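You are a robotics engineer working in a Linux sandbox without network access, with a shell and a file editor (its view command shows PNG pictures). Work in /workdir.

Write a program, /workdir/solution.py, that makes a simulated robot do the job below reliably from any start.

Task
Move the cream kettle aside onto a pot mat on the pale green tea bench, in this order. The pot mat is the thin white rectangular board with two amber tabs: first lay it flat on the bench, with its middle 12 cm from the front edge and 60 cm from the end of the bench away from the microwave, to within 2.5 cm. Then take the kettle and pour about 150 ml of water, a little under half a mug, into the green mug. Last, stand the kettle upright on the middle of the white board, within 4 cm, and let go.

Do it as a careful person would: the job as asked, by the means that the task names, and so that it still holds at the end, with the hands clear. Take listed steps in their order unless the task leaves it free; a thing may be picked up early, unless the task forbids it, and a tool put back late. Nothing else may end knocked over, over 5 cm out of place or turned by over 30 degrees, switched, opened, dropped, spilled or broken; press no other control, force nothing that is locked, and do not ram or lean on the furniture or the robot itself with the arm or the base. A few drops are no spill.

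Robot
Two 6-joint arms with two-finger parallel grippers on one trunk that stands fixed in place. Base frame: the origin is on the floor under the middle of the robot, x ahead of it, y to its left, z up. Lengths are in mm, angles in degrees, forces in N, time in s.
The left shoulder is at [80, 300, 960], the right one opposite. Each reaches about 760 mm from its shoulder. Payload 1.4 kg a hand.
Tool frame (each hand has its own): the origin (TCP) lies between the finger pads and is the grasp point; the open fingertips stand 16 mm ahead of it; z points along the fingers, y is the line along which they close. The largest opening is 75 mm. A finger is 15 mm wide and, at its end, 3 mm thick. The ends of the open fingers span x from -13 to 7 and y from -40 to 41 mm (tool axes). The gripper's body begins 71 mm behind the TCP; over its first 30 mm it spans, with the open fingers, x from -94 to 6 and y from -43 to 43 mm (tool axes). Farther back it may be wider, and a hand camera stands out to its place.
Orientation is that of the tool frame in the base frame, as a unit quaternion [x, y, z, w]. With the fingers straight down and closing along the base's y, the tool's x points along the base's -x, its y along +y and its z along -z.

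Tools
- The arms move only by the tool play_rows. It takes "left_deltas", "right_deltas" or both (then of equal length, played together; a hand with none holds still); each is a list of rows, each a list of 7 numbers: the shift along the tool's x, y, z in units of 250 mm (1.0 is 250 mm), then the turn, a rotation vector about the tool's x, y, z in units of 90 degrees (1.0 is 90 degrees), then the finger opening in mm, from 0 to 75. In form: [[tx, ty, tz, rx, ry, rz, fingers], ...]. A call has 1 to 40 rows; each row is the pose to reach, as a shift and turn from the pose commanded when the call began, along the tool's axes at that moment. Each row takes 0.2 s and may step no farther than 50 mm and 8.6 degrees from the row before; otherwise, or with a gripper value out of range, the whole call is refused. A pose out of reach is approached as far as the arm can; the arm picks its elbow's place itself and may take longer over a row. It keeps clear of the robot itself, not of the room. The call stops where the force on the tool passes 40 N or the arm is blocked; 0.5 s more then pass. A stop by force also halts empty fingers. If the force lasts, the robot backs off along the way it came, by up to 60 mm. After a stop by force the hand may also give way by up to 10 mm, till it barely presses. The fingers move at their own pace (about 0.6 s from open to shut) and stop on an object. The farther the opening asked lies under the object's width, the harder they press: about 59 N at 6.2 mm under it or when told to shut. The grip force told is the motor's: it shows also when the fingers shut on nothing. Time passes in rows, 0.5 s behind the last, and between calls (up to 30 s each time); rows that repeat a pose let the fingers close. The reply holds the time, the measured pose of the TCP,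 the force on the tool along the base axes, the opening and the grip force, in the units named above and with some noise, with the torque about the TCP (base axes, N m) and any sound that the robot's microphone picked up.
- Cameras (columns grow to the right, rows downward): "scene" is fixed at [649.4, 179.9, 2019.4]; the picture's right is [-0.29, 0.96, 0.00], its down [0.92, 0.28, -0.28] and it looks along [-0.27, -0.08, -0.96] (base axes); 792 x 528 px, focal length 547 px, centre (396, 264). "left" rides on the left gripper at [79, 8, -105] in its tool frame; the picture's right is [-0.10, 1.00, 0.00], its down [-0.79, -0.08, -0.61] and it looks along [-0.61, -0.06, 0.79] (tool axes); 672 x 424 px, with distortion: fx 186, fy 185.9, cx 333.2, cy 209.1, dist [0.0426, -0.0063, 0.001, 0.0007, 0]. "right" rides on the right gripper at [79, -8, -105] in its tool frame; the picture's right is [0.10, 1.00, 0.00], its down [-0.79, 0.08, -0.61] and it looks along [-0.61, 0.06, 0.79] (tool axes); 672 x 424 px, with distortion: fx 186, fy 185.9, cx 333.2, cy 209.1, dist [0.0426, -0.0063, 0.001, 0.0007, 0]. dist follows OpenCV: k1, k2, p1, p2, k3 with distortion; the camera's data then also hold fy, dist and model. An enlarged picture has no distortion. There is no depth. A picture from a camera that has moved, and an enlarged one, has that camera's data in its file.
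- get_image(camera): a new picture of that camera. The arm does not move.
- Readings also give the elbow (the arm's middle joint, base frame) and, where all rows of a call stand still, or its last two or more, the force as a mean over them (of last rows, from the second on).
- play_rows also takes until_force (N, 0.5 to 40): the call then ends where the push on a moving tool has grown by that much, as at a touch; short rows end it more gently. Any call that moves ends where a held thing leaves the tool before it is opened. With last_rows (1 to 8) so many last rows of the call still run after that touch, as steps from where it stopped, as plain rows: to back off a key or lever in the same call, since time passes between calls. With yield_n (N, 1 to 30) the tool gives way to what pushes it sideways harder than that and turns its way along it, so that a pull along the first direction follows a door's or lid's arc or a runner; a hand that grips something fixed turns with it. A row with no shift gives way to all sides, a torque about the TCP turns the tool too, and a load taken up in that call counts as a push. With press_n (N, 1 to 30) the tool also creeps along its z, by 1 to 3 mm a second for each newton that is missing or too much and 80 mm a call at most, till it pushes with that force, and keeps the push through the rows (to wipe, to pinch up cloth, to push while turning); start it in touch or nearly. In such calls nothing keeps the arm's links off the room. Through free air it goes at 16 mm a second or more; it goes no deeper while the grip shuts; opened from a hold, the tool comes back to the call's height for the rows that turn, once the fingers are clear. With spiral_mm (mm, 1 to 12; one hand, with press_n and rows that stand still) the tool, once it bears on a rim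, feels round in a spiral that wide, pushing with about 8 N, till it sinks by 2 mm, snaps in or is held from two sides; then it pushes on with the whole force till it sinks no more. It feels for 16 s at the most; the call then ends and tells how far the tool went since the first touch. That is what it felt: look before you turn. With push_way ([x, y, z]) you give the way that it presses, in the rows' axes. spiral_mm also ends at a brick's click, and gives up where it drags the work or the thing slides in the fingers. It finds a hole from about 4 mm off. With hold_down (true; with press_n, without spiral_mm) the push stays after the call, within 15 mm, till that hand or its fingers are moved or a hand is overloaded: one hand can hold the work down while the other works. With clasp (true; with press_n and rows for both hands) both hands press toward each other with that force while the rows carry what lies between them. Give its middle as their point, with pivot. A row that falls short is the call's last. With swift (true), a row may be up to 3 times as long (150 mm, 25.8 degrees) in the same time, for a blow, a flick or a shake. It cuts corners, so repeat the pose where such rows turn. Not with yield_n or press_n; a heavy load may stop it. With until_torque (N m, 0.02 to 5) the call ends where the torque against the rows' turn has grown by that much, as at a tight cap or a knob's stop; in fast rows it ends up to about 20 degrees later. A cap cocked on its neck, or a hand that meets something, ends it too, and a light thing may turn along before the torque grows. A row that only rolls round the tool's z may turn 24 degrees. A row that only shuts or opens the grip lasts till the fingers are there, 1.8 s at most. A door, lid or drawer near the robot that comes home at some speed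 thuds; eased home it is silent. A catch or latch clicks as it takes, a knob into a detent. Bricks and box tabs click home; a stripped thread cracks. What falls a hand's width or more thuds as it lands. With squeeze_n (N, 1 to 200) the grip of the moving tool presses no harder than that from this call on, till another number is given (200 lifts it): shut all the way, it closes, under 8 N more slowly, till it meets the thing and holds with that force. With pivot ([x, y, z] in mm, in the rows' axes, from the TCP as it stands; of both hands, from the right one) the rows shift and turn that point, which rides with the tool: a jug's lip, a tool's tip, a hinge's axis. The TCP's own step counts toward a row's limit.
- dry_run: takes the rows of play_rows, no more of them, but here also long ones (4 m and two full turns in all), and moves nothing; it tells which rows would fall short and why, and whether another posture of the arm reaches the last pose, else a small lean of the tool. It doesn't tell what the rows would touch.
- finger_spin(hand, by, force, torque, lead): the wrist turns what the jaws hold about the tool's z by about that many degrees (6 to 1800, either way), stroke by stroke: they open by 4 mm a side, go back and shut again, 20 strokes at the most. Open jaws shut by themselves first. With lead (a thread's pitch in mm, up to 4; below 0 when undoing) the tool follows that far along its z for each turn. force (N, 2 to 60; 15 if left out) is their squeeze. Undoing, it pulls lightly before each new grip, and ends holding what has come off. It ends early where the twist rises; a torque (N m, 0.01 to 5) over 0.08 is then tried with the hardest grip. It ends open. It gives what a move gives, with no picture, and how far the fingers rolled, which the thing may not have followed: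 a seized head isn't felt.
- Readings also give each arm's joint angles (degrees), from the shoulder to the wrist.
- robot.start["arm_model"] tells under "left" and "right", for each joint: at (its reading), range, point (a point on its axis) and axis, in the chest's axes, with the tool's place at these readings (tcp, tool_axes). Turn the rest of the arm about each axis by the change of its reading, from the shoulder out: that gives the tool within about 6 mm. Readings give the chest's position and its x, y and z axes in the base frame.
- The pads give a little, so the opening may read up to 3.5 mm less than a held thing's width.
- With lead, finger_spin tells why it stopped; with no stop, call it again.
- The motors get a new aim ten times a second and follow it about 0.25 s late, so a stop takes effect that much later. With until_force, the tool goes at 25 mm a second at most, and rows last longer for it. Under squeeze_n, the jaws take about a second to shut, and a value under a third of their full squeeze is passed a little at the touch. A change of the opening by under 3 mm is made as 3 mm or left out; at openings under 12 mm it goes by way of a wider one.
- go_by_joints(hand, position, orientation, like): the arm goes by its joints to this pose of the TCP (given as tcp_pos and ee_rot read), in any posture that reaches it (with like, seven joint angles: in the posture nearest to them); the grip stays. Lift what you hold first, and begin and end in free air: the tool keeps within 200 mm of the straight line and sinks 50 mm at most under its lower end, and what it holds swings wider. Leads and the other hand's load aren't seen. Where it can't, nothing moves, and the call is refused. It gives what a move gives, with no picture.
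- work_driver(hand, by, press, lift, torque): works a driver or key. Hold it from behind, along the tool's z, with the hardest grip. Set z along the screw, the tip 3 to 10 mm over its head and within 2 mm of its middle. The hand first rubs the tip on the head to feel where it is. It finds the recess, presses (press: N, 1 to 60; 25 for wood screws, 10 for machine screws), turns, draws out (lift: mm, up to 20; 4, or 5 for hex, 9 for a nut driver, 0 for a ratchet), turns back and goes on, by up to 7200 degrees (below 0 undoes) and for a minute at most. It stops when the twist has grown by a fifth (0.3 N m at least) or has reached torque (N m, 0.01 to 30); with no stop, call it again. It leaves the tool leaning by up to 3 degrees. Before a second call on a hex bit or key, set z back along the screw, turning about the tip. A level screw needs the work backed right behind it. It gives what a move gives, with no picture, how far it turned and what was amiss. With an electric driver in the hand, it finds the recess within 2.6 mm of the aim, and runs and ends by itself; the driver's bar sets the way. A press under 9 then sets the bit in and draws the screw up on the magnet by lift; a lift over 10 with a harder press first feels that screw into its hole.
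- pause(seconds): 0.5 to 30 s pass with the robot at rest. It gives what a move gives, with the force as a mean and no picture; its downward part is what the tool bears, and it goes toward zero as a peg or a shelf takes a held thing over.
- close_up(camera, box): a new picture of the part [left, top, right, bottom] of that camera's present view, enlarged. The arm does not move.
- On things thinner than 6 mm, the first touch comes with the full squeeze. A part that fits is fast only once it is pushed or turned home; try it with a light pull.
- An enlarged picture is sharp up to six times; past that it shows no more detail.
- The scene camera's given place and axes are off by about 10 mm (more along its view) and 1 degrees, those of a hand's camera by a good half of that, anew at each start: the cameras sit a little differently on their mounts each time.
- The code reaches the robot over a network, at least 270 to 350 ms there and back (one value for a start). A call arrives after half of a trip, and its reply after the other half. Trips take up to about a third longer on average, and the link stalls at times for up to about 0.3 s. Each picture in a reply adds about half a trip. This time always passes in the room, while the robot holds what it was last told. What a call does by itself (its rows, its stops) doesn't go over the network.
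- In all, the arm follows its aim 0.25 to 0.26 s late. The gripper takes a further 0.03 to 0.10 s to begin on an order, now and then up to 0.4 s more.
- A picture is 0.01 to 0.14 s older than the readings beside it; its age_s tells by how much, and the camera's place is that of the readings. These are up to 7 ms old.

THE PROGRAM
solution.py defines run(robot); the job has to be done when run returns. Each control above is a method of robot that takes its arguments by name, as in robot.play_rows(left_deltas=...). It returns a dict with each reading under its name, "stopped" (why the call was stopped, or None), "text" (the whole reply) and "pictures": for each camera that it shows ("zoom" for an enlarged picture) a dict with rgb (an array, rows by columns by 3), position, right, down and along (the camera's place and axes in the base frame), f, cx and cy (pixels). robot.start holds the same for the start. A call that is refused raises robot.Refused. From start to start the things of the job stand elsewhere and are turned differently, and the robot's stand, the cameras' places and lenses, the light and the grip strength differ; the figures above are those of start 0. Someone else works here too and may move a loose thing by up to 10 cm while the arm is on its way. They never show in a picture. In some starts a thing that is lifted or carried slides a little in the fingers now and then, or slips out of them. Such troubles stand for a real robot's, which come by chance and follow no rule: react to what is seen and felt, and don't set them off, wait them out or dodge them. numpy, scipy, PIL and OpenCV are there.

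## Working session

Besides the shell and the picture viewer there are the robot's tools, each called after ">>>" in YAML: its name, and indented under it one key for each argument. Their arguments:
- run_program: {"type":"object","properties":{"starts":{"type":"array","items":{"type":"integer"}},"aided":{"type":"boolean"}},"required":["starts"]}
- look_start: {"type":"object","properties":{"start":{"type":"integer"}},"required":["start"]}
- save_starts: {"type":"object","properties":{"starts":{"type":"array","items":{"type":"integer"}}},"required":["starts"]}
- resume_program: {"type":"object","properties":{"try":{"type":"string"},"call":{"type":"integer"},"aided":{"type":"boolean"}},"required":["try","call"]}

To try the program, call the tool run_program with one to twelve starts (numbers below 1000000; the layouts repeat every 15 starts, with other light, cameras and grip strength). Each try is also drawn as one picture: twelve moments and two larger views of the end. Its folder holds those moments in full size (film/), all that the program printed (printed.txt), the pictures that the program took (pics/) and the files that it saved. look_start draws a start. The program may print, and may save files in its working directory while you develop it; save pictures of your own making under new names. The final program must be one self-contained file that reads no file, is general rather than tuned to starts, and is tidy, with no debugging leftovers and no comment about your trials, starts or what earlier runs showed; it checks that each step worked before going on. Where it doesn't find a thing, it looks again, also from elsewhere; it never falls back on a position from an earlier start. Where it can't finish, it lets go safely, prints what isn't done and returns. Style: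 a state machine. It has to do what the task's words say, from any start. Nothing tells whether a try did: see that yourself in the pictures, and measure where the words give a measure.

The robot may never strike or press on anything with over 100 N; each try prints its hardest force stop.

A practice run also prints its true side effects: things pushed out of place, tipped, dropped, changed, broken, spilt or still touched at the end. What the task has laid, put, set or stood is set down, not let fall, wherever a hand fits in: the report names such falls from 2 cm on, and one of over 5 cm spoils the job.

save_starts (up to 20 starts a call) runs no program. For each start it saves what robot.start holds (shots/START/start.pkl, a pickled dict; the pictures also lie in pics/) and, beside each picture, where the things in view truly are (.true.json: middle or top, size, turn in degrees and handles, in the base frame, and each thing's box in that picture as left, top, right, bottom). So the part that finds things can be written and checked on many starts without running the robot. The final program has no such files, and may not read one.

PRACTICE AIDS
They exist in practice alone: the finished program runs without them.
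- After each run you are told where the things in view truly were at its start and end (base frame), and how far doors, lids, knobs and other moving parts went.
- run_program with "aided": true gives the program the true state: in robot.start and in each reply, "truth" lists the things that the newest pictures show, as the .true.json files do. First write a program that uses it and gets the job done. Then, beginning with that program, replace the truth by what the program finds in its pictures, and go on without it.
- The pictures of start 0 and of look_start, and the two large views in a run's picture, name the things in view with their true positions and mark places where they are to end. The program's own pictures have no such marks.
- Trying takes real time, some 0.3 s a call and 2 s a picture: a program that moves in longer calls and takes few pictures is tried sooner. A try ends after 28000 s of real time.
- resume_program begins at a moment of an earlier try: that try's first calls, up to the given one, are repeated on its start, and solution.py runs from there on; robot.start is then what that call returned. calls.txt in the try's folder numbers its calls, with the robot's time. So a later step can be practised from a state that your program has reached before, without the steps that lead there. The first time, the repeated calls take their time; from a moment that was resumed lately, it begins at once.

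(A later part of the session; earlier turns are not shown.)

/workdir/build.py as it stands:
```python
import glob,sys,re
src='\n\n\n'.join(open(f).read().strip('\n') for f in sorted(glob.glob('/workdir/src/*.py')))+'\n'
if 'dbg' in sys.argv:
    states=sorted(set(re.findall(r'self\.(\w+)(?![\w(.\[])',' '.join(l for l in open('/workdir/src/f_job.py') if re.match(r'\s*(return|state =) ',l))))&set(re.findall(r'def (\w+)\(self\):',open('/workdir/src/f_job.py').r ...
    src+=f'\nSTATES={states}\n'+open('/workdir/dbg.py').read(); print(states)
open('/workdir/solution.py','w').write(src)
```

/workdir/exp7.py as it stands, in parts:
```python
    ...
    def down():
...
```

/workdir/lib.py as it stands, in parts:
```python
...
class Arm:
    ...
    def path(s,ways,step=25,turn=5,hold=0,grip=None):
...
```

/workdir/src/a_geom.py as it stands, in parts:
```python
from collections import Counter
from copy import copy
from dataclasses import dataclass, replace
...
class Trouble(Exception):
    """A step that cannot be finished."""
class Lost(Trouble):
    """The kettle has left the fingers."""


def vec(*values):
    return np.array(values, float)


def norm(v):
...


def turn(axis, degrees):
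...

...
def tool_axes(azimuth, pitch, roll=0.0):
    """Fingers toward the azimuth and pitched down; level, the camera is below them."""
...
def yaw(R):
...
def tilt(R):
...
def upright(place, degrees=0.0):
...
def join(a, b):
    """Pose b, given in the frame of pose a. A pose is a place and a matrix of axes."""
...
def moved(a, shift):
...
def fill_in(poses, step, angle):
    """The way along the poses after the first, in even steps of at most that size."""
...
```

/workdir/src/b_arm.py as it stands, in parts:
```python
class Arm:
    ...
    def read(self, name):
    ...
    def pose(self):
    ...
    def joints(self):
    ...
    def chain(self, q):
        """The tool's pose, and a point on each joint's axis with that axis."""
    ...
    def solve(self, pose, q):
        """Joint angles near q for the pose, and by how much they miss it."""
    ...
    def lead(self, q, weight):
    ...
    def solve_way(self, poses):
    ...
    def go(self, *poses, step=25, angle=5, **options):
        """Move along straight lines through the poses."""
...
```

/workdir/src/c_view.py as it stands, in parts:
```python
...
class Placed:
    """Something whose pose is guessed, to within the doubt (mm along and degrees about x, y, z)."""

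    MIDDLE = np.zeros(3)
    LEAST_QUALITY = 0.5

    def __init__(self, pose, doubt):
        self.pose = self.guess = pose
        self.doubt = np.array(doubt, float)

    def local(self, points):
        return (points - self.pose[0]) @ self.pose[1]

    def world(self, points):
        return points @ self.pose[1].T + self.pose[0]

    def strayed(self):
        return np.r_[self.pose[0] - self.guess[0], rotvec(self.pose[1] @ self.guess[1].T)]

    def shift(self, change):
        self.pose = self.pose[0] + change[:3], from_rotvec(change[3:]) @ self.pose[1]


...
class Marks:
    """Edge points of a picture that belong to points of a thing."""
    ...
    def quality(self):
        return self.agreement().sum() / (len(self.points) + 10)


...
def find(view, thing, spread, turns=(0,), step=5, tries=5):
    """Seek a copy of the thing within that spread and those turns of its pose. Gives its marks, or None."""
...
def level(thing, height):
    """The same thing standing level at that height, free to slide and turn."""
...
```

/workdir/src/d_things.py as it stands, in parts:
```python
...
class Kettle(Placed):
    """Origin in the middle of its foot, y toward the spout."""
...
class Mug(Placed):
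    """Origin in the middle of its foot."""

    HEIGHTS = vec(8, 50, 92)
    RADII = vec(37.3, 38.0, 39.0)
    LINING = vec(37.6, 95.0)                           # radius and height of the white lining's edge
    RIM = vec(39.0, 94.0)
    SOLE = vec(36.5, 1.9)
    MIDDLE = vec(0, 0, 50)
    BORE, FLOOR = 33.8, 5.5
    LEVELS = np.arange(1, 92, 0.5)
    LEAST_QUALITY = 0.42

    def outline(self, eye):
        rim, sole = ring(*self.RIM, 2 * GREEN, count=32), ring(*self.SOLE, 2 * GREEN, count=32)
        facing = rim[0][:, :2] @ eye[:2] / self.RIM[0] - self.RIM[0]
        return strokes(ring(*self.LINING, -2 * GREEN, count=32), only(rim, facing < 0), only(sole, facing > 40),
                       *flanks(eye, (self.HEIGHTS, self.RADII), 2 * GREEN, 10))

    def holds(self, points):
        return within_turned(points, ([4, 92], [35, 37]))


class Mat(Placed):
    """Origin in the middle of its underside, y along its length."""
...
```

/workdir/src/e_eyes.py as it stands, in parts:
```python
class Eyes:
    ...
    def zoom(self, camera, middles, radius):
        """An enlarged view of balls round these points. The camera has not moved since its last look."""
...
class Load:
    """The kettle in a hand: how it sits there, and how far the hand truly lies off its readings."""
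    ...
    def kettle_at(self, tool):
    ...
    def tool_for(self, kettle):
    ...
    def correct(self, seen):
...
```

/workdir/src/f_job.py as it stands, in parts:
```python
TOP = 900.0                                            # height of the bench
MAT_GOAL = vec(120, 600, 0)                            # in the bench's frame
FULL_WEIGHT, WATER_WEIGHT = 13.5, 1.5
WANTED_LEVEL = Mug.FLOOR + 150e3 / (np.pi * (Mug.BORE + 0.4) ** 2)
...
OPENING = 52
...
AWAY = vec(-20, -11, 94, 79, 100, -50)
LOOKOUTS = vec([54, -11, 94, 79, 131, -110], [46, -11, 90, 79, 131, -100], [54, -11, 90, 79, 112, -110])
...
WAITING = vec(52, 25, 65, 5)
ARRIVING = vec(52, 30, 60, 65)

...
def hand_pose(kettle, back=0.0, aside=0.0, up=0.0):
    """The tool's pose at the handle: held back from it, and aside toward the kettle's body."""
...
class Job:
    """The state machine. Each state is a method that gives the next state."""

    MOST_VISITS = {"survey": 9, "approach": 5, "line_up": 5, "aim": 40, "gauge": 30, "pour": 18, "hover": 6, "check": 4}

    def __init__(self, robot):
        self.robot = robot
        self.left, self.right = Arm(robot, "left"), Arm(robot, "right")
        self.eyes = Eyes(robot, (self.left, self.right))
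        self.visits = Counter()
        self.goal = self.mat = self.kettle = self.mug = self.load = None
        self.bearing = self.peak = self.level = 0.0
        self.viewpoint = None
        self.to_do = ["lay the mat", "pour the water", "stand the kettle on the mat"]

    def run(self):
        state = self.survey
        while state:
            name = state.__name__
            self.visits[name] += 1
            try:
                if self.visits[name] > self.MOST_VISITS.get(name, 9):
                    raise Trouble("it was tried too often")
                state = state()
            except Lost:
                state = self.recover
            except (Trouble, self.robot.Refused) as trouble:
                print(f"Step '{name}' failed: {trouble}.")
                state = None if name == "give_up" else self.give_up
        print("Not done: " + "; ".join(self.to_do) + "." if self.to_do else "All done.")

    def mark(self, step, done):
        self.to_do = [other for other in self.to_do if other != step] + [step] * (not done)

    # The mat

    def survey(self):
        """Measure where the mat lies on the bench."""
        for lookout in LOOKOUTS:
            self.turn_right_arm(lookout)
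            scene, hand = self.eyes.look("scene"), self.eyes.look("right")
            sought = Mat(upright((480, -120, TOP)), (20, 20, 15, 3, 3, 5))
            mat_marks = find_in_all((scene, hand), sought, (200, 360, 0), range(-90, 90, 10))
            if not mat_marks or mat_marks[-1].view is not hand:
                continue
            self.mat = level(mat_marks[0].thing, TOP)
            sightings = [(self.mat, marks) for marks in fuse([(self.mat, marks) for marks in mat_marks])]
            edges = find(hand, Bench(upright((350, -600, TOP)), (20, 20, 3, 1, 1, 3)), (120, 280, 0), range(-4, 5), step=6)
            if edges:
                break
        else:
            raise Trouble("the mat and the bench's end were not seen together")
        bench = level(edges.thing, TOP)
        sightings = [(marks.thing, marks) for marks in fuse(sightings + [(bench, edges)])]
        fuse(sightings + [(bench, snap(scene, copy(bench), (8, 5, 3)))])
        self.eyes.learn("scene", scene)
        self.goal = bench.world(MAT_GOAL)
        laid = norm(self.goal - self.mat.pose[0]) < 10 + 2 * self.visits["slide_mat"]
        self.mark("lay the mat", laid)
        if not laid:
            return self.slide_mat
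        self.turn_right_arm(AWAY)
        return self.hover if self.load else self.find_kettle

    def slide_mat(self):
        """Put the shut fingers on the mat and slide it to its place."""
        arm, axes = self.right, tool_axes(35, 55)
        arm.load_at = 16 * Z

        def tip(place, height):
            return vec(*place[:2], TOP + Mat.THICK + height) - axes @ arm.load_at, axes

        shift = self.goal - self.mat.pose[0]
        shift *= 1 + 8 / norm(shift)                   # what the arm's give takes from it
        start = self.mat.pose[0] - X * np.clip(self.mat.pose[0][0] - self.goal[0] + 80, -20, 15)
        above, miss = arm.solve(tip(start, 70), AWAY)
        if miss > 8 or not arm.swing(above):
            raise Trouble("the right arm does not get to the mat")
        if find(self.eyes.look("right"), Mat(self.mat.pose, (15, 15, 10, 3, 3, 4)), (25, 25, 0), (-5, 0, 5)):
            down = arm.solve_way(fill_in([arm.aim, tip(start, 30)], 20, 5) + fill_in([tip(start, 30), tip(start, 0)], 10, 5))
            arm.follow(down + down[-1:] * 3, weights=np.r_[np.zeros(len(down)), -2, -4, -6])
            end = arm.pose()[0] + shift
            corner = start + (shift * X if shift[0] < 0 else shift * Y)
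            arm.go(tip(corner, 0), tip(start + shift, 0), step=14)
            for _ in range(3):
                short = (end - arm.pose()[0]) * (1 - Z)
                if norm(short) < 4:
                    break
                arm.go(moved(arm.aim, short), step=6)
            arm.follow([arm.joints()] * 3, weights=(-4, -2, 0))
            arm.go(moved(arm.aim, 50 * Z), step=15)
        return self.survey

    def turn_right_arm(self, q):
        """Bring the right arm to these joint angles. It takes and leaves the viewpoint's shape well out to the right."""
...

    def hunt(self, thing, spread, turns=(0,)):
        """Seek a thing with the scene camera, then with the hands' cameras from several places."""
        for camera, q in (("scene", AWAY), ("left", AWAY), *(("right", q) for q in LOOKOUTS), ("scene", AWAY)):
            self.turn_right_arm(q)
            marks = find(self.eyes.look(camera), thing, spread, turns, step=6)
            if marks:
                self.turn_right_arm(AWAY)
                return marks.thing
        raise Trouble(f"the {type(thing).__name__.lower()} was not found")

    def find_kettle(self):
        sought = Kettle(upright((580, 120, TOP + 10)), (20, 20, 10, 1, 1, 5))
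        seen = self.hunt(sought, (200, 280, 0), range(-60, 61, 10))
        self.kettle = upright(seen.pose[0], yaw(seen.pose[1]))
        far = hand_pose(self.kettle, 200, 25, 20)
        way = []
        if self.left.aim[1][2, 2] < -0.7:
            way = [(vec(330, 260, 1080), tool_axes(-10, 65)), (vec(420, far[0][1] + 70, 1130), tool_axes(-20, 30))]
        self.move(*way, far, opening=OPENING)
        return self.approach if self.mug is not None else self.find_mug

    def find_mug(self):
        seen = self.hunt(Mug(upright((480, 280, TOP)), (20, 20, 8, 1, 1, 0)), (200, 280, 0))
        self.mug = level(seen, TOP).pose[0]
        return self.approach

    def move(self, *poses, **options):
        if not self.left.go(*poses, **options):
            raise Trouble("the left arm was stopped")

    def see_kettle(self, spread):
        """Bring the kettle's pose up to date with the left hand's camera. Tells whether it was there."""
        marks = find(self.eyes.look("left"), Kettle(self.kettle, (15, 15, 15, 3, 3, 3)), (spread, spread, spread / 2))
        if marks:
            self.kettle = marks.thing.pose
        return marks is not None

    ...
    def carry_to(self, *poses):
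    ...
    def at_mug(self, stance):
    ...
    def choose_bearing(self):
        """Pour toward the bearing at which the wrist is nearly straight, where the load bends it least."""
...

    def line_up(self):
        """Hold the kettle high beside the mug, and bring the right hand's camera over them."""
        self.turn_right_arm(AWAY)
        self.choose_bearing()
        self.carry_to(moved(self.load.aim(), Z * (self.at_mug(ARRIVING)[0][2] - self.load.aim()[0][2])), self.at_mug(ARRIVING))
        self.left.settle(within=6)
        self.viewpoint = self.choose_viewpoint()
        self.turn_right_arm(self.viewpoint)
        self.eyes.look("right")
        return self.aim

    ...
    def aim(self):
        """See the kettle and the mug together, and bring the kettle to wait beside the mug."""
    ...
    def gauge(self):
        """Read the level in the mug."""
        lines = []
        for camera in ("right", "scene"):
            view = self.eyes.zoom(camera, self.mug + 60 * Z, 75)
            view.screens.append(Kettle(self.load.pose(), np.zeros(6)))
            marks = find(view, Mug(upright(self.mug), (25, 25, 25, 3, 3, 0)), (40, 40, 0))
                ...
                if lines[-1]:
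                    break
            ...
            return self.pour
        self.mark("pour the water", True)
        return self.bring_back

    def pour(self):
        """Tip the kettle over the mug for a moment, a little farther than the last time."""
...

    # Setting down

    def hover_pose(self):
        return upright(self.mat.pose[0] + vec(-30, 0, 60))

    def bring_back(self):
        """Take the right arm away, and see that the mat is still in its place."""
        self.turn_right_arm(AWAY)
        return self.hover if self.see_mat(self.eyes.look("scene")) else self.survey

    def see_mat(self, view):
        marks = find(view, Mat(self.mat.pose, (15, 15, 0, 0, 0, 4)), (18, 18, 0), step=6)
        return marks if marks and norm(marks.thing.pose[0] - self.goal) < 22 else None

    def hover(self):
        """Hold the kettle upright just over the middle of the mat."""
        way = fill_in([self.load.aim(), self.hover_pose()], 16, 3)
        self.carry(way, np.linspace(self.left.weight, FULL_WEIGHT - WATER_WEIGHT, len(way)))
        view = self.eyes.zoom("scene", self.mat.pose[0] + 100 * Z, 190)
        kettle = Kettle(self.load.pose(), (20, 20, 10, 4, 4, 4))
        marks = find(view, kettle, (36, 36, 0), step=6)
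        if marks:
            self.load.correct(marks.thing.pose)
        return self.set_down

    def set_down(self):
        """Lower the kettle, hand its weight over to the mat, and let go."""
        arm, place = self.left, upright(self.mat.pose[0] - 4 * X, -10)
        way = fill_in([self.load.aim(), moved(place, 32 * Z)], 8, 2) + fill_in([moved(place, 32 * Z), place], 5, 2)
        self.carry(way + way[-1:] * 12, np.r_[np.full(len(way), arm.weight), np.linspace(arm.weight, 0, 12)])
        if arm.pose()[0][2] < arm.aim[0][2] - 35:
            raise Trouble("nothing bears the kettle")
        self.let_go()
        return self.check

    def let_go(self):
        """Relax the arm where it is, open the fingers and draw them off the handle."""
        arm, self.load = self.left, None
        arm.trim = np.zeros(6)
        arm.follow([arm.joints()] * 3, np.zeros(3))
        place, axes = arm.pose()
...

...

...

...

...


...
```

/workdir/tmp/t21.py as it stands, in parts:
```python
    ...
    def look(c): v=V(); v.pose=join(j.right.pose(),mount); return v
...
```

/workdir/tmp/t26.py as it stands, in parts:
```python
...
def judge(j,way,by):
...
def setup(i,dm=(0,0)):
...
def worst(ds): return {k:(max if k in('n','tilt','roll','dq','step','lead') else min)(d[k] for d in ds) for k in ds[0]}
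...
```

View /workdir/tmp/a.png

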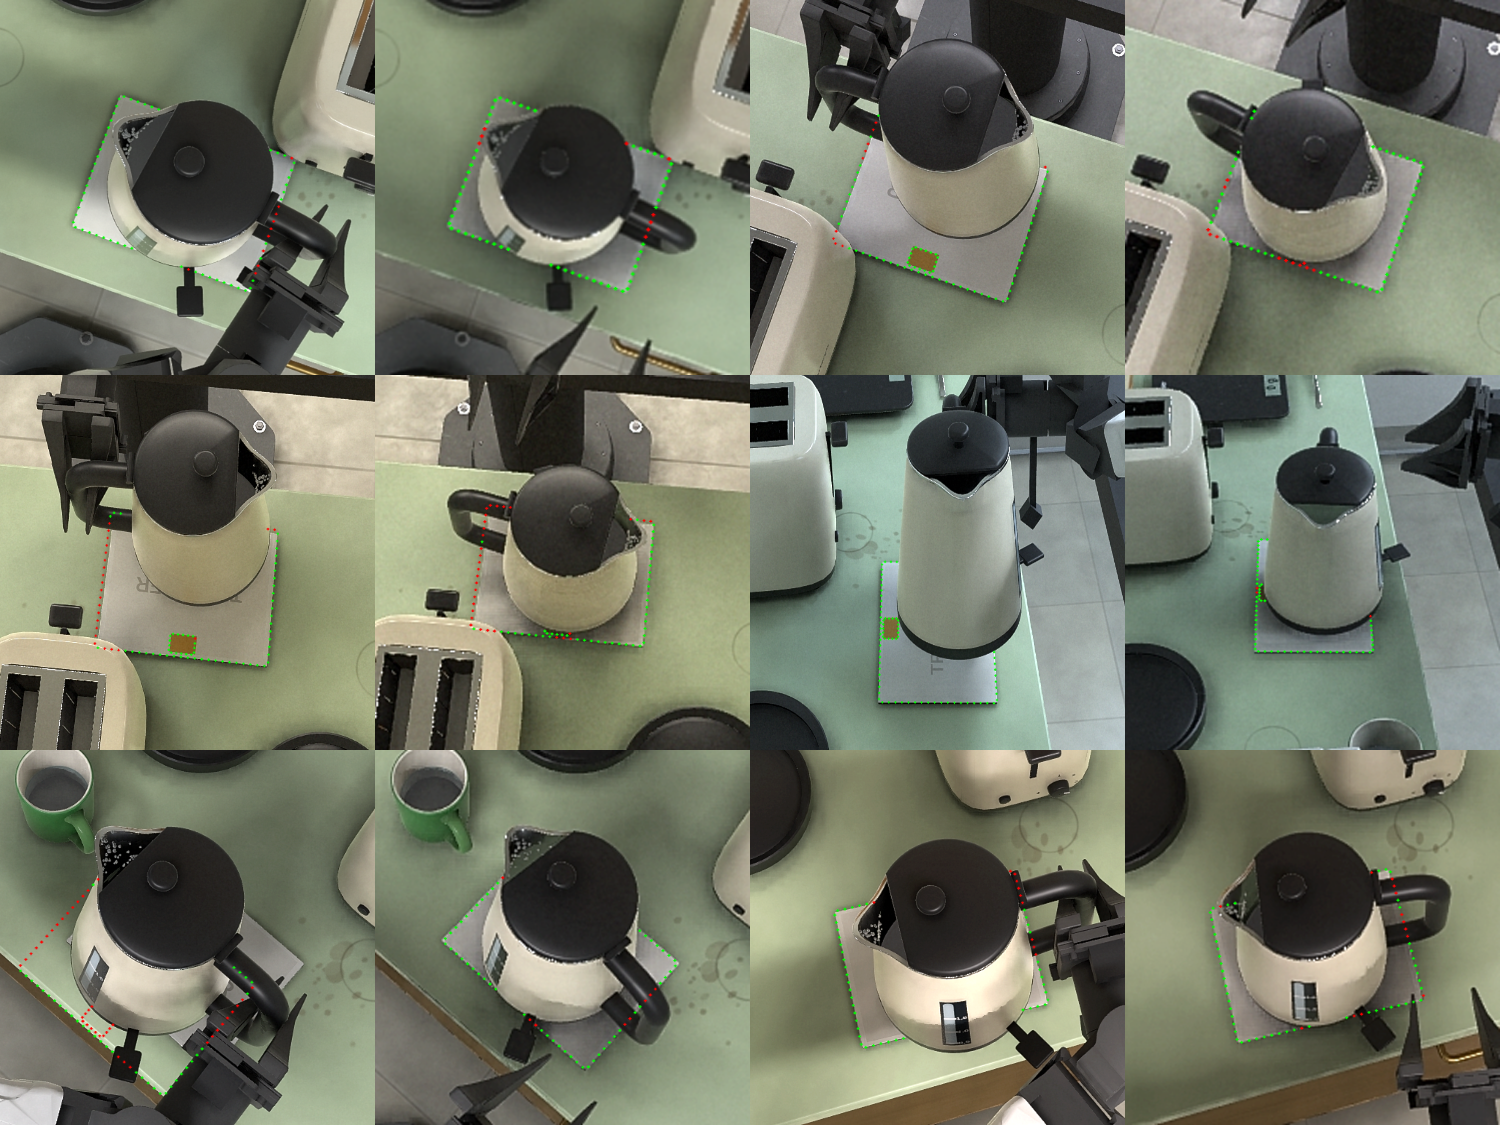

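```bash
cd /workdir && cp -r src tmp/src_028 && python3 - <<'E'
import re
def sub(path,a,b,n=1):
    s=open(path).read(); assert s.count(a)>=1,(path,a); open(path,'w').write(s.replace(a,b) if n==0 else s.replace(a,b,n))
def method(path,name,new):
    s=open(path).read(); m=re.search(r'    def '+name+r'\(self.*?(?=\n\n    def |\n\n    # |\n\n\n|\Z)',s,re.S); assert m,name
    open(path,'w').write(s[:m.start()]+new.strip('\n')+s[m.end():])
G,A,V,T,J=[f'src/{n}.py' for n in('a_geom','b_arm','c_view','d_things','f_job')]
sub(G,'''    """The kettle has left the fingers."""
''','''    """The kettle has left the fingers."""


class Stopped(Trouble):
    """The left arm has met something."""
''')
sub(G,'from copy import copy','from contextlib import suppress\nfrom copy import copy')
sub(V,'LEAST_QUALITY = 0.5','LEAST_QUALITY = 0.47')
sub(V,'(len(self.points) + 10)','(len(self.points) + 20)')
sub(T,'LEAST_QUALITY = 0.42','LEAST_QUALITY = 0.33')
sub(J,'ARRIVING = vec(52, 30, 60, 65)','ARRIVING = vec(52, 30, 60, 85)\nARCH = vec(-45, -5, 80)                                # how far long carries bulge, over the mug and clear of the toaster')
sub(J,'"hover": 6, "check": 4}','"lift": 6, "recover": 5, "check": 4}')
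method(J,'run','''
    def run(self):
        state = self.survey
        while state:
            name = state.__name__
            self.visits[name] += 1
            try:
                if self.visits[name] > self.MOST_VISITS.get(name, 9):
                    raise Trouble("it was tried too often")
                state = state()
            except (Trouble, self.robot.Refused) as trouble:
                print(f"Step '{name}' failed: {trouble}.")
                state = None if name == "give_up" else self.remedy(trouble)
        print("Not done: " + "; ".join(self.to_do) + "." if self.to_do else "All done.")

    def remedy(self, trouble):
        if isinstance(trouble, Stopped) and self.load:
            return self.lift
        return self.recover if isinstance(trouble, (Stopped, Lost)) else self.give_up
''')
sub(J,'return self.hover if self.load else self.find_kettle','return self.hover if self.load else self.find_mug')
sub(J,'''            arm.follow(down + down[-1:] * 3, weights=np.r_[np.zeros(len(down)), -2, -4, -6])''','''            press = min(6 + 2 * self.visits["slide_mat"], 14)
            arm.follow(down + down[-1:] * 3, weights=np.r_[np.zeros(len(down)), -press * vec(0.3, 0.7, 1)])''')
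sub(J,'weights=(-4, -2, 0))','weights=-press * vec(0.7, 0.3, 0))')
method(J,'hunt','''
    def hunt(self, thing, spread, turns=(0,)):
        """Seek a thing with the scene camera, then with the hands' cameras from several places."""
        for camera, q in (("scene", AWAY), ("left", AWAY), *(("right", q) for q in LOOKOUTS), ("scene", AWAY)):
            self.turn_right_arm(q)
            marks = find(self.eyes.look(camera), thing, spread, turns, step=6)
            if marks:
                self.turn_right_arm(AWAY)
                return marks
        return None
''')
method(J,'find_kettle','''
    def find_kettle(self):
        """Find the kettle, and hold the open hand before its handle: at a new place with each try."""
        marks = self.hunt(Kettle(upright((580, 120, TOP + 12)), (20, 20, 4, 0.7, 0.7, 5)), (200, 280, 0), range(-45, 46, 9))
        if not marks:
            raise Trouble("the kettle was not found")
        self.kettle = upright(marks.thing.pose[0], yaw(marks.thing.pose[1]))
        tries = (self.visits["find_kettle"] - 1) % 3
        far = hand_pose(self.kettle, 200 - 20 * tries, 25, 20 + 15 * tries)
        way = []
        if self.left.aim[1][2, 2] < -0.7:
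            way = [(vec(330, 260, 1080), tool_axes(-10, 65)), (vec(420, far[0][1] + 70, 1130), tool_axes(-20, 30))]
        self.move(*way, far, opening=OPENING)
        return self.find_mug if self.mug is None else self.approach
''')
method(J,'find_mug','''
    def find_mug(self):
        """Find the mug. The left arm may hide it, so there is another try once that arm has gone to the kettle."""
        marks = self.hunt(Mug(upright((480, 280, TOP)), (20, 20, 12, 1, 1, 0)), (200, 280, 0))
        if marks:
            self.mug = level(marks.thing, TOP).pose[0]
        elif self.kettle:
            raise Trouble("the mug was not found")
        return self.approach if self.kettle else self.find_kettle
''')
sub(J,'''            raise Trouble("the left arm was stopped")''','''            raise Stopped("the left arm was stopped")''')
sub(J,'(spread, spread, spread / 2))','np.full(3, spread), tries=8)')
method(J,'carry','''
    def carry(self, poses, weights=None):
        """Move the kettle through these poses, one a row."""
        arm = self.left
        arrived = arm.follow(arm.solve_way([self.load.tool_for(pose) for pose in poses]), weights)
        if arm.read("finger_gap") < 12 or "left the tool" in (arm.reply["stopped"] or ""):
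            raise Lost("the kettle slipped out")
        if not arrived:
            raise Stopped("the left arm was stopped with the kettle")
''')
method(J,'lift','''
    def arch(self, start, end, rows):
        """Poses of the kettle on a long carry. The joints turn evenly, which keeps the elbow from swinging out."""
        first, last = (self.left.solve(self.load.tool_for(pose), self.left.q)[0] for pose in (start, end))
        return [moved(self.load.kettle_at(self.left.chain(first + share * (last - first))[0]), np.sin(np.pi * share) * ARCH)
                for share in np.arange(1, rows + 1) / rows]

    def lift(self):
        """Take up the weight, lift the kettle straight off, and bring it to the mug without a halt where the arm sags most."""
        self.choose_bearing()
        place, axes = start = self.load.pose()
        off, over, clear = ((place + shift, turn(Z, angle) @ axes) for shift, angle in ((40 * Z, -4), (68 * Z, -10), (95 * Z - 10 * X, -16)))
        way = [start] * 3 + fill_in([start, off], 5.1, 5) + fill_in([off, over, clear], 15, 5) + self.arch(clear, self.at_mug(ARRIVING), 24)
        self.carry(way, np.minimum(self.weight(), self.left.weight + 2 * np.arange(1, len(way) + 1)))
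        return self.line_up if POUR in self.to_do else self.bring_back

    def weight(self):
        return FULL_WEIGHT - WATER_WEIGHT * (POUR not in self.to_do)
''')
sub(J,'FULL_WEIGHT, WATER_WEIGHT','LAY, POUR, STAND = "lay the mat", "pour the water", "stand the kettle on the mat"\nFULL_WEIGHT, WATER_WEIGHT')
sub(J,'self.to_do = ["lay the mat", "pour the water", "stand the kettle on the mat"]','self.to_do = [LAY, POUR, STAND]')
sub(J,'self.mark("lay the mat", laid)','self.mark(LAY, laid)'); sub(J,'self.mark("pour the water", True)','self.mark(POUR, True)')
sub(J,'''        self.carry_to(moved(self.load.aim(), Z * (self.at_mug(ARRIVING)[0][2] - self.load.aim()[0][2])), self.at_mug(ARRIVING))
''','''        self.carry(self.way_up())
''')
sub(J,'''    def line_up(self):''','''    def way_up(self):
        """Poses of the kettle straight up, and then across to its high stance at the mug."""
        start, end = self.load.aim(), self.at_mug(ARRIVING)
        return fill_in([start, moved(start, (end[0] - start[0]) * Z), end], 18, 3)

    def line_up(self):''')
s=open(J).read(); s=s[:s.index('    # Setting down')]+'''    # Setting down

    def bring_back(self):
        """Take the right arm away, and see that the mat is still in its place."""
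        self.turn_right_arm(AWAY)
        if self.mat_shift(self.eyes.look("scene")) < 15 and LAY not in self.to_do:
            return self.hover
        self.carry(self.way_up())
        return self.survey

    def mat_shift(self, view, kettle=None):
        """How far from its last place the view shows the mat. NaN where it does not show it."""
        view.screens.append(Kettle(kettle or self.load.pose(), np.zeros(6)))
        sought = Mat(self.mat.pose, (15, 15, 0, 0, 0, 4))
        found = [find(view, sought, (spread, spread, 0), turns, step=6) for spread, turns in ((12, (0,)), (120, (-10, 0, 10)))]
        best = max(filter(None, found), key=Marks.quality, default=None)
        view.screens.pop()
        return norm(best.thing.pose[0] - self.mat.pose[0]) if best else np.nan

    def hover(self):
        """Hold the kettle upright just over the mat, and look at the two."""
        way = self.way_up()
        way += self.arch(way[-1], upright(self.mat.pose[0] + vec(-35, 0, 60)), 30)
        self.carry(way, np.linspace(self.left.weight, self.weight(), len(way)))
        view = self.eyes.zoom("scene", self.mat.pose[0] + 100 * Z, 210)
        kettle = Kettle(self.load.pose(), (20, 20, 5, 4, 4, 4))
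        marks = find(view, kettle, (36, 36, 0), step=6) or find(self.eyes.look("right"), kettle, (36, 36, 24), step=6)
        if marks:
            self.load.correct(marks.thing.pose)
        if self.mat_shift(view) > 15:
            self.mark(LAY, False)
            return self.lift
        return self.set_down

    def set_down(self):
        """Lower the kettle, hand its weight over to the mat, and let go."""
        weight, place = self.left.weight, upright(self.mat.pose[0] - 4 * X, -10)
        way = fill_in([self.load.aim(), moved(place, 32 * Z)], 8, 2) + fill_in([moved(place, 32 * Z), place], 5, 2)
        with suppress(Stopped):
            self.carry(way + way[-1:] * 12, np.r_[np.full(len(way), weight), np.linspace(weight, 0, 12)])
        if abs(self.load.pose()[0][2] - TOP) > 40:
            raise Stopped("the kettle does not rest on the mat")
        self.let_go()
        return self.check

    def let_go(self):
        """Relax the arm where it is, open the fingers and draw them off the handle."""
        arm, self.load = self.left, None
        arm.trim = np.zeros(6)
        arm.follow([arm.joints()] * 3, np.zeros(3))
        place, axes = arm.pose()
        place = place + 5 * axes[:, 1]
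        arm.go((place, axes), opening=OPENING, rest=4)
        self.move((place - 70 * axes[:, 2], axes), (place - 130 * axes[:, 2] + 40 * Z, axes), step=14)

    def check(self):
        """See that the kettle stands upright on the middle of the mat, and the mat in its place."""
        marks = self.hunt(Kettle(upright(self.mat.pose[0] + Mat.THICK * Z, -10), (20, 20, 4, 2, 2, 5)), (120, 120, 0), range(-30, 31, 10))
        if not marks:
            raise Trouble("the kettle is not seen on the mat")
        kettle = marks.thing.pose
        self.mark(LAY, not self.mat_shift(self.eyes.frames["scene"], kettle) > 15)
        self.mark(STAND, norm((kettle[0] - self.mat.pose[0])[:2]) < 32 and tilt(kettle[1]) < 8)
        return self.find_kettle if self.to_do else None

    # Mishaps

    def recover(self):
        """The kettle has slipped out, or the hand has met something: back off and begin anew."""
        self.let_go()
        return self.find_kettle

    def give_up(self):
        """Stand the kettle down if it is in the air, and take the hands away."""
        self.turn_right_arm(AWAY)
        if self.load and self.left.weight:
            self.hover()
            self.set_down()
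        elif self.load:
            self.let_go()


def run(robot):
    Job(robot).run()
'''
open(J,'w').write(s)
E
cat > tmp/t31.py <<'E'
import sys; sys.path.insert(0,'/workdir')
from tmp.t26 import *
from multiprocessing import Pool
def one(a):
    i,dm=a; j,by=setup(i,dm); L=j.left; m=j.robot; out={}; f0=L.follow; tag=['']
    def follow(way,weights=None,**k):
        n0=m.r['time_s']; d=judge(j,way[11:] if tag[0]=='lift' else way*2 if len(way)<2 else way,by) if j.load else None
        r=f0(way,weights,**k)
        if d: d['n']=(m.r['time_s']-n0-.9)/.2; d['lead']=L.lead(L.q,L.weight); out.setdefault(tag[0],d)
        return r
    L.follow=follow; j.turn_right_arm(AWAY)
    j.eyes.zoom=lambda *a: j.eyes.frames['scene']; j.mat_shift=lambda *a:0
    import dev; dev.find=lambda *a,**k:None
    try:
        for tag[0],f in (('lift',j.lift),('wait',lambda:j.carry_to(j.at_mug(WAITING))),('pour',lambda:(setattr(j,'peak',84),j.pour())),('hover',j.hover),('relift',j.lift),('hover2',j.hover),('down',j.set_down)): f()
        j.kettle=upright((446,by-150,904),-10); tag[0]='far'
        j.move(hand_pose(j.kettle,200,25,20)); q=L.q; j.move(hand_pose(j.kettle)); j.load=Load(L,j.kettle); tag[0]='lift'; out['lift0']=out.pop('lift'); j.lift()
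    except Trouble as e: print(i,dm,tag,e)
    return out
if __name__=='__main__':
    for dm in ((0,0),(-40,-60),(60,-70),(-30,80)):
        R=Pool(2).map(one,[(i,dm) for i in range(15)]); print(dm)
        for k in R[0]: print('  ',k,fmt(worst([r[k] for r in R if k in r])))
E
OMP_NUM_THREADS=1 python3 tmp/t31.py
```

```text
(0, 0)
   wait n 6 mug 41 hand 182 mw 63 toast 258 door 107 own 54 low 933 tilt 52 roll 0 j3 123 dq 4 step 13 lead 48
   pour n 33 mug 15 hand 158 mw 20 toast 187 door 98 own 54 low 931 tilt 88 roll 0 j3 115 dq 6 step 13 lead 48
   hover n 36 mug 43 hand 188 mw 63 toast 21 door 75 own 59 low 949 tilt 52 roll 1 j3 74 dq 5 step 27 lead 70
   relift n 39 mug 59 hand 188 mw 70 toast 45 door 69 own 94 low 960 tilt 52 roll 2 j3 71 dq 6 step 27 lead 51
   hover2 n 32 mug 43 hand 188 mw 66 toast 21 door 75 own 94 low 960 tilt 52 roll 1 j3 74 dq 5 step 27 lead 70
   down n 25 mug 55 hand 183 mw 320 toast 27 door 142 own 108 low 900 tilt 0 roll 0 j3 76 dq 2 step 7 lead 0
   lift0 n 39 mug 50 hand 62 mw 57 toast 38 door 92 own 94 low 970 tilt 52 roll 2 j3 54 dq 5 step 29 lead 51
   lift n 39 mug 52 hand 193 mw 70 toast 25 door 66 own 94 low 958 tilt 52 roll 2 j3 88 dq 5 step 26 lead 51
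(-40, -60)
   wait n 6 mug 41 hand 162 mw 120 toast 249 door 86 own 38 low 933 tilt 52 roll 0 j3 125 dq 4 step 13 lead 45
   pour n 33 mug 15 hand 158 mw 72 toast 164 door 73 own 38 low 931 tilt 87 roll 0 j3 119 dq 6 step 13 lead 45
   hover n 36 mug -12 hand 156 mw 118 toast 26 door 49 own 42 low 949 tilt 52 roll 1 j3 74 dq 9 step 26 lead 70
   relift n 39 mug -9 hand 156 mw 124 toast 45 door 43 own 76 low 960 tilt 52 roll 2 j3 71 dq 6 step 25 lead 48
   hover2 n 32 mug -12 hand 156 mw 118 toast 26 door 49 own 76 low 960 tilt 52 roll 1 j3 74 dq 5 step 26 lead 70
   down n 25 mug -9 hand 127 mw 320 toast 27 door 142 own 108 low 900 tilt 0 roll 0 j3 76 dq 2 step 7 lead 0
   lift0 n 39 mug 82 hand 52 mw 109 toast 38 door 69 own 76 low 970 tilt 52 roll 2 j3 54 dq 6 step 30 lead 48
   lift n 39 mug -12 hand 139 mw 124 toast 25 door 42 own 76 low 958 tilt 52 roll 2 j3 86 dq 5 step 25 lead 48
(60, -70)
   wait n 6 mug 41 hand 182 mw 95 toast 183 door 88 own 92 low 933 tilt 52 roll 0 j3 115 dq 3 step 13 lead 53
   pour n 34 mug 15 hand 158 mw 40 toast 112 door 91 own 92 low 931 tilt 88 roll 0 j3 97 dq 6 step 13 lead 53
   hover n 36 mug 11 hand 182 mw 97 toast 6 door 78 own 97 low 949 tilt 52 roll 1 j3 74 dq 5 step 22 lead 70
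   relift n 39 mug 19 hand 182 mw 106 toast 45 door 74 own 104 low 960 tilt 52 roll 2 j3 71 dq 6 step 21 lead 56
   hover2 n 32 mug 11 hand 182 mw 103 toast 6 door 78 own 104 low 960 tilt 52 roll 1 j3 74 dq 5 step 22 lead 70
   down n 25 mug 13 hand 159 mw 320 toast 27 door 142 own 108 low 900 tilt 0 roll 0 j3 76 dq 2 step 7 lead 0
   lift0 n 39 mug -5 hand 0 mw 99 toast 38 door 88 own 128 low 970 tilt 52 roll 2 j3 54 dq 5 step 23 lead 56
   lift n 39 mug 10 hand 174 mw 106 toast 25 door 72 own 128 low 958 tilt 52 roll 2 j3 87 dq 5 step 20 lead 56
(-30, 80)
   wait n 6 mug 41 hand 167 mw 34 toast 301 door 119 own 40 low 933 tilt 52 roll 0 j3 124 dq 4 step 13 lead 44
   pour n 33 mug 15 hand 158 mw 0 toast 241 door 116 own 40 low 931 tilt 87 roll 0 j3 115 dq 6 step 13 lead 44
   hover n 36 mug 52 hand 164 mw 6 toast 23 door 81 own 44 low 949 tilt 52 roll 2 j3 74 dq 8 step 31 lead 70
   relift n 39 mug 100 hand 165 mw 17 toast 45 door 74 own 78 low 960 tilt 52 roll 2 j3 71 dq 6 step 32 lead 46
   hover2 n 32 mug 91 hand 164 mw 6 toast 23 door 81 own 78 low 960 tilt 52 roll 2 j3 74 dq 5 step 31 lead 70
   down n 25 mug 131 hand 161 mw 320 toast 27 door 142 own 108 low 900 tilt 0 roll 0 j3 76 dq 2 step 7 lead 0
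   lift0 n 39 mug 93 hand 97 mw 10 toast 38 door 102 own 78 low 970 tilt 52 roll 2 j3 54 dq 6 step 33 lead 46
   lift n 39 mug 97 hand 166 mw 18 toast 25 door 72 own 78 low 958 tilt 52 roll 2 j3 86 dq 5 step 31 lead 46
```

```bash
cd /workdir && cat > tmp/ed.py <<'E'
import re
def sub(path,a,b,n=1):
    s=open(path).read(); assert s.count(a)>=1,(path,a); open(path,'w').write(s.replace(a,b) if n==0 else s.replace(a,b,n))
def method(path,name,new):
    s=open(path).read(); m=re.search(r'    def '+name+r'\(self.*?(?=\n\n    def |\n\n    # |\n\n\n|\Z)',s,re.S); assert m,name
    open(path,'w').write(s[:m.start()]+new.strip('\n')+s[m.end():])
G,A,V,T,E,J=[f'/workdir/src/{n}.py' for n in('a_geom','b_arm','c_view','d_things','e_eyes','f_job')]
E
python3 - <<'E'
from tmp.ed import *
method(J,'way_up','''
    def raised(self):
        """The kettle's pose, brought straight up to the height of its high stance at the mug."""
        start = self.load.aim()
        return moved(start, (self.at_mug(ARRIVING)[0] - start[0]) * Z)
''')
sub(J,'''        self.choose_bearing()
        self.carry(self.way_up())
''','''        self.choose_bearing()
        self.carry_to(self.raised(), self.at_mug(ARRIVING))
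''')
sub(J,'''        self.carry(self.way_up())
        return self.survey''','''        self.carry_to(self.raised())
        return self.survey''')
sub(J,'way = self.way_up()','way = fill_in([self.load.aim(), self.raised()], 18, 3)')
sub(J,'''        self.choose_bearing()
        place, axes = start''','''        self.turn_right_arm(AWAY)
        self.choose_bearing()
        place, axes = start''')
sub(J,'''            raise Trouble("the kettle is not seen on the mat")''','''            return self.find_kettle''')
sub(J,'''        self.let_go()
        return self.find_kettle

    def give_up''','''        self.let_go()
        return self.find_kettle if POUR in self.to_do else self.check

    def give_up''')
E
sed -i 's/((0,0),(-40,-60),(60,-70),(-30,80))/((0,0),)/' tmp/t31.py; OMP_NUM_THREADS=1 python3 tmp/t31.py; python3 build.py dbg
```

```text
(0, 0)
   wait n 6 mug 41 hand 182 mw 63 toast 258 door 107 own 54 low 933 tilt 52 roll 0 j3 123 dq 4 step 13 lead 48
   pour n 33 mug 15 hand 158 mw 20 toast 187 door 98 own 54 low 931 tilt 88 roll 0 j3 115 dq 6 step 13 lead 48
   hover n 35 mug 42 hand 188 mw 60 toast 20 door 79 own 59 low 949 tilt 52 roll 2 j3 74 dq 5 step 28 lead 70
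   relift n 39 mug 59 hand 188 mw 70 toast 45 door 69 own 94 low 960 tilt 52 roll 2 j3 71 dq 6 step 27 lead 51
   hover2 n 31 mug 43 hand 188 mw 66 toast 21 door 75 own 94 low 960 tilt 52 roll 1 j3 74 dq 5 step 27 lead 70
   down n 25 mug 55 hand 183 mw 320 toast 27 door 142 own 108 low 900 tilt 0 roll 0 j3 76 dq 2 step 7 lead 0
   lift0 n 39 mug 50 hand 62 mw 57 toast 38 door 92 own 94 low 970 tilt 52 roll 2 j3 54 dq 5 step 29 lead 51
   lift n 39 mug 52 hand 193 mw 70 toast 25 door 66 own 94 low 958 tilt 52 roll 2 j3 88 dq 5 step 26 lead 51
['aim', 'approach', 'bring_back', 'check', 'find_kettle', 'find_mug', 'gauge', 'give_up', 'grip', 'hover', 'lift', 'line_up', 'pour', 'recover', 'set_down', 'slide_mat', 'survey']
```

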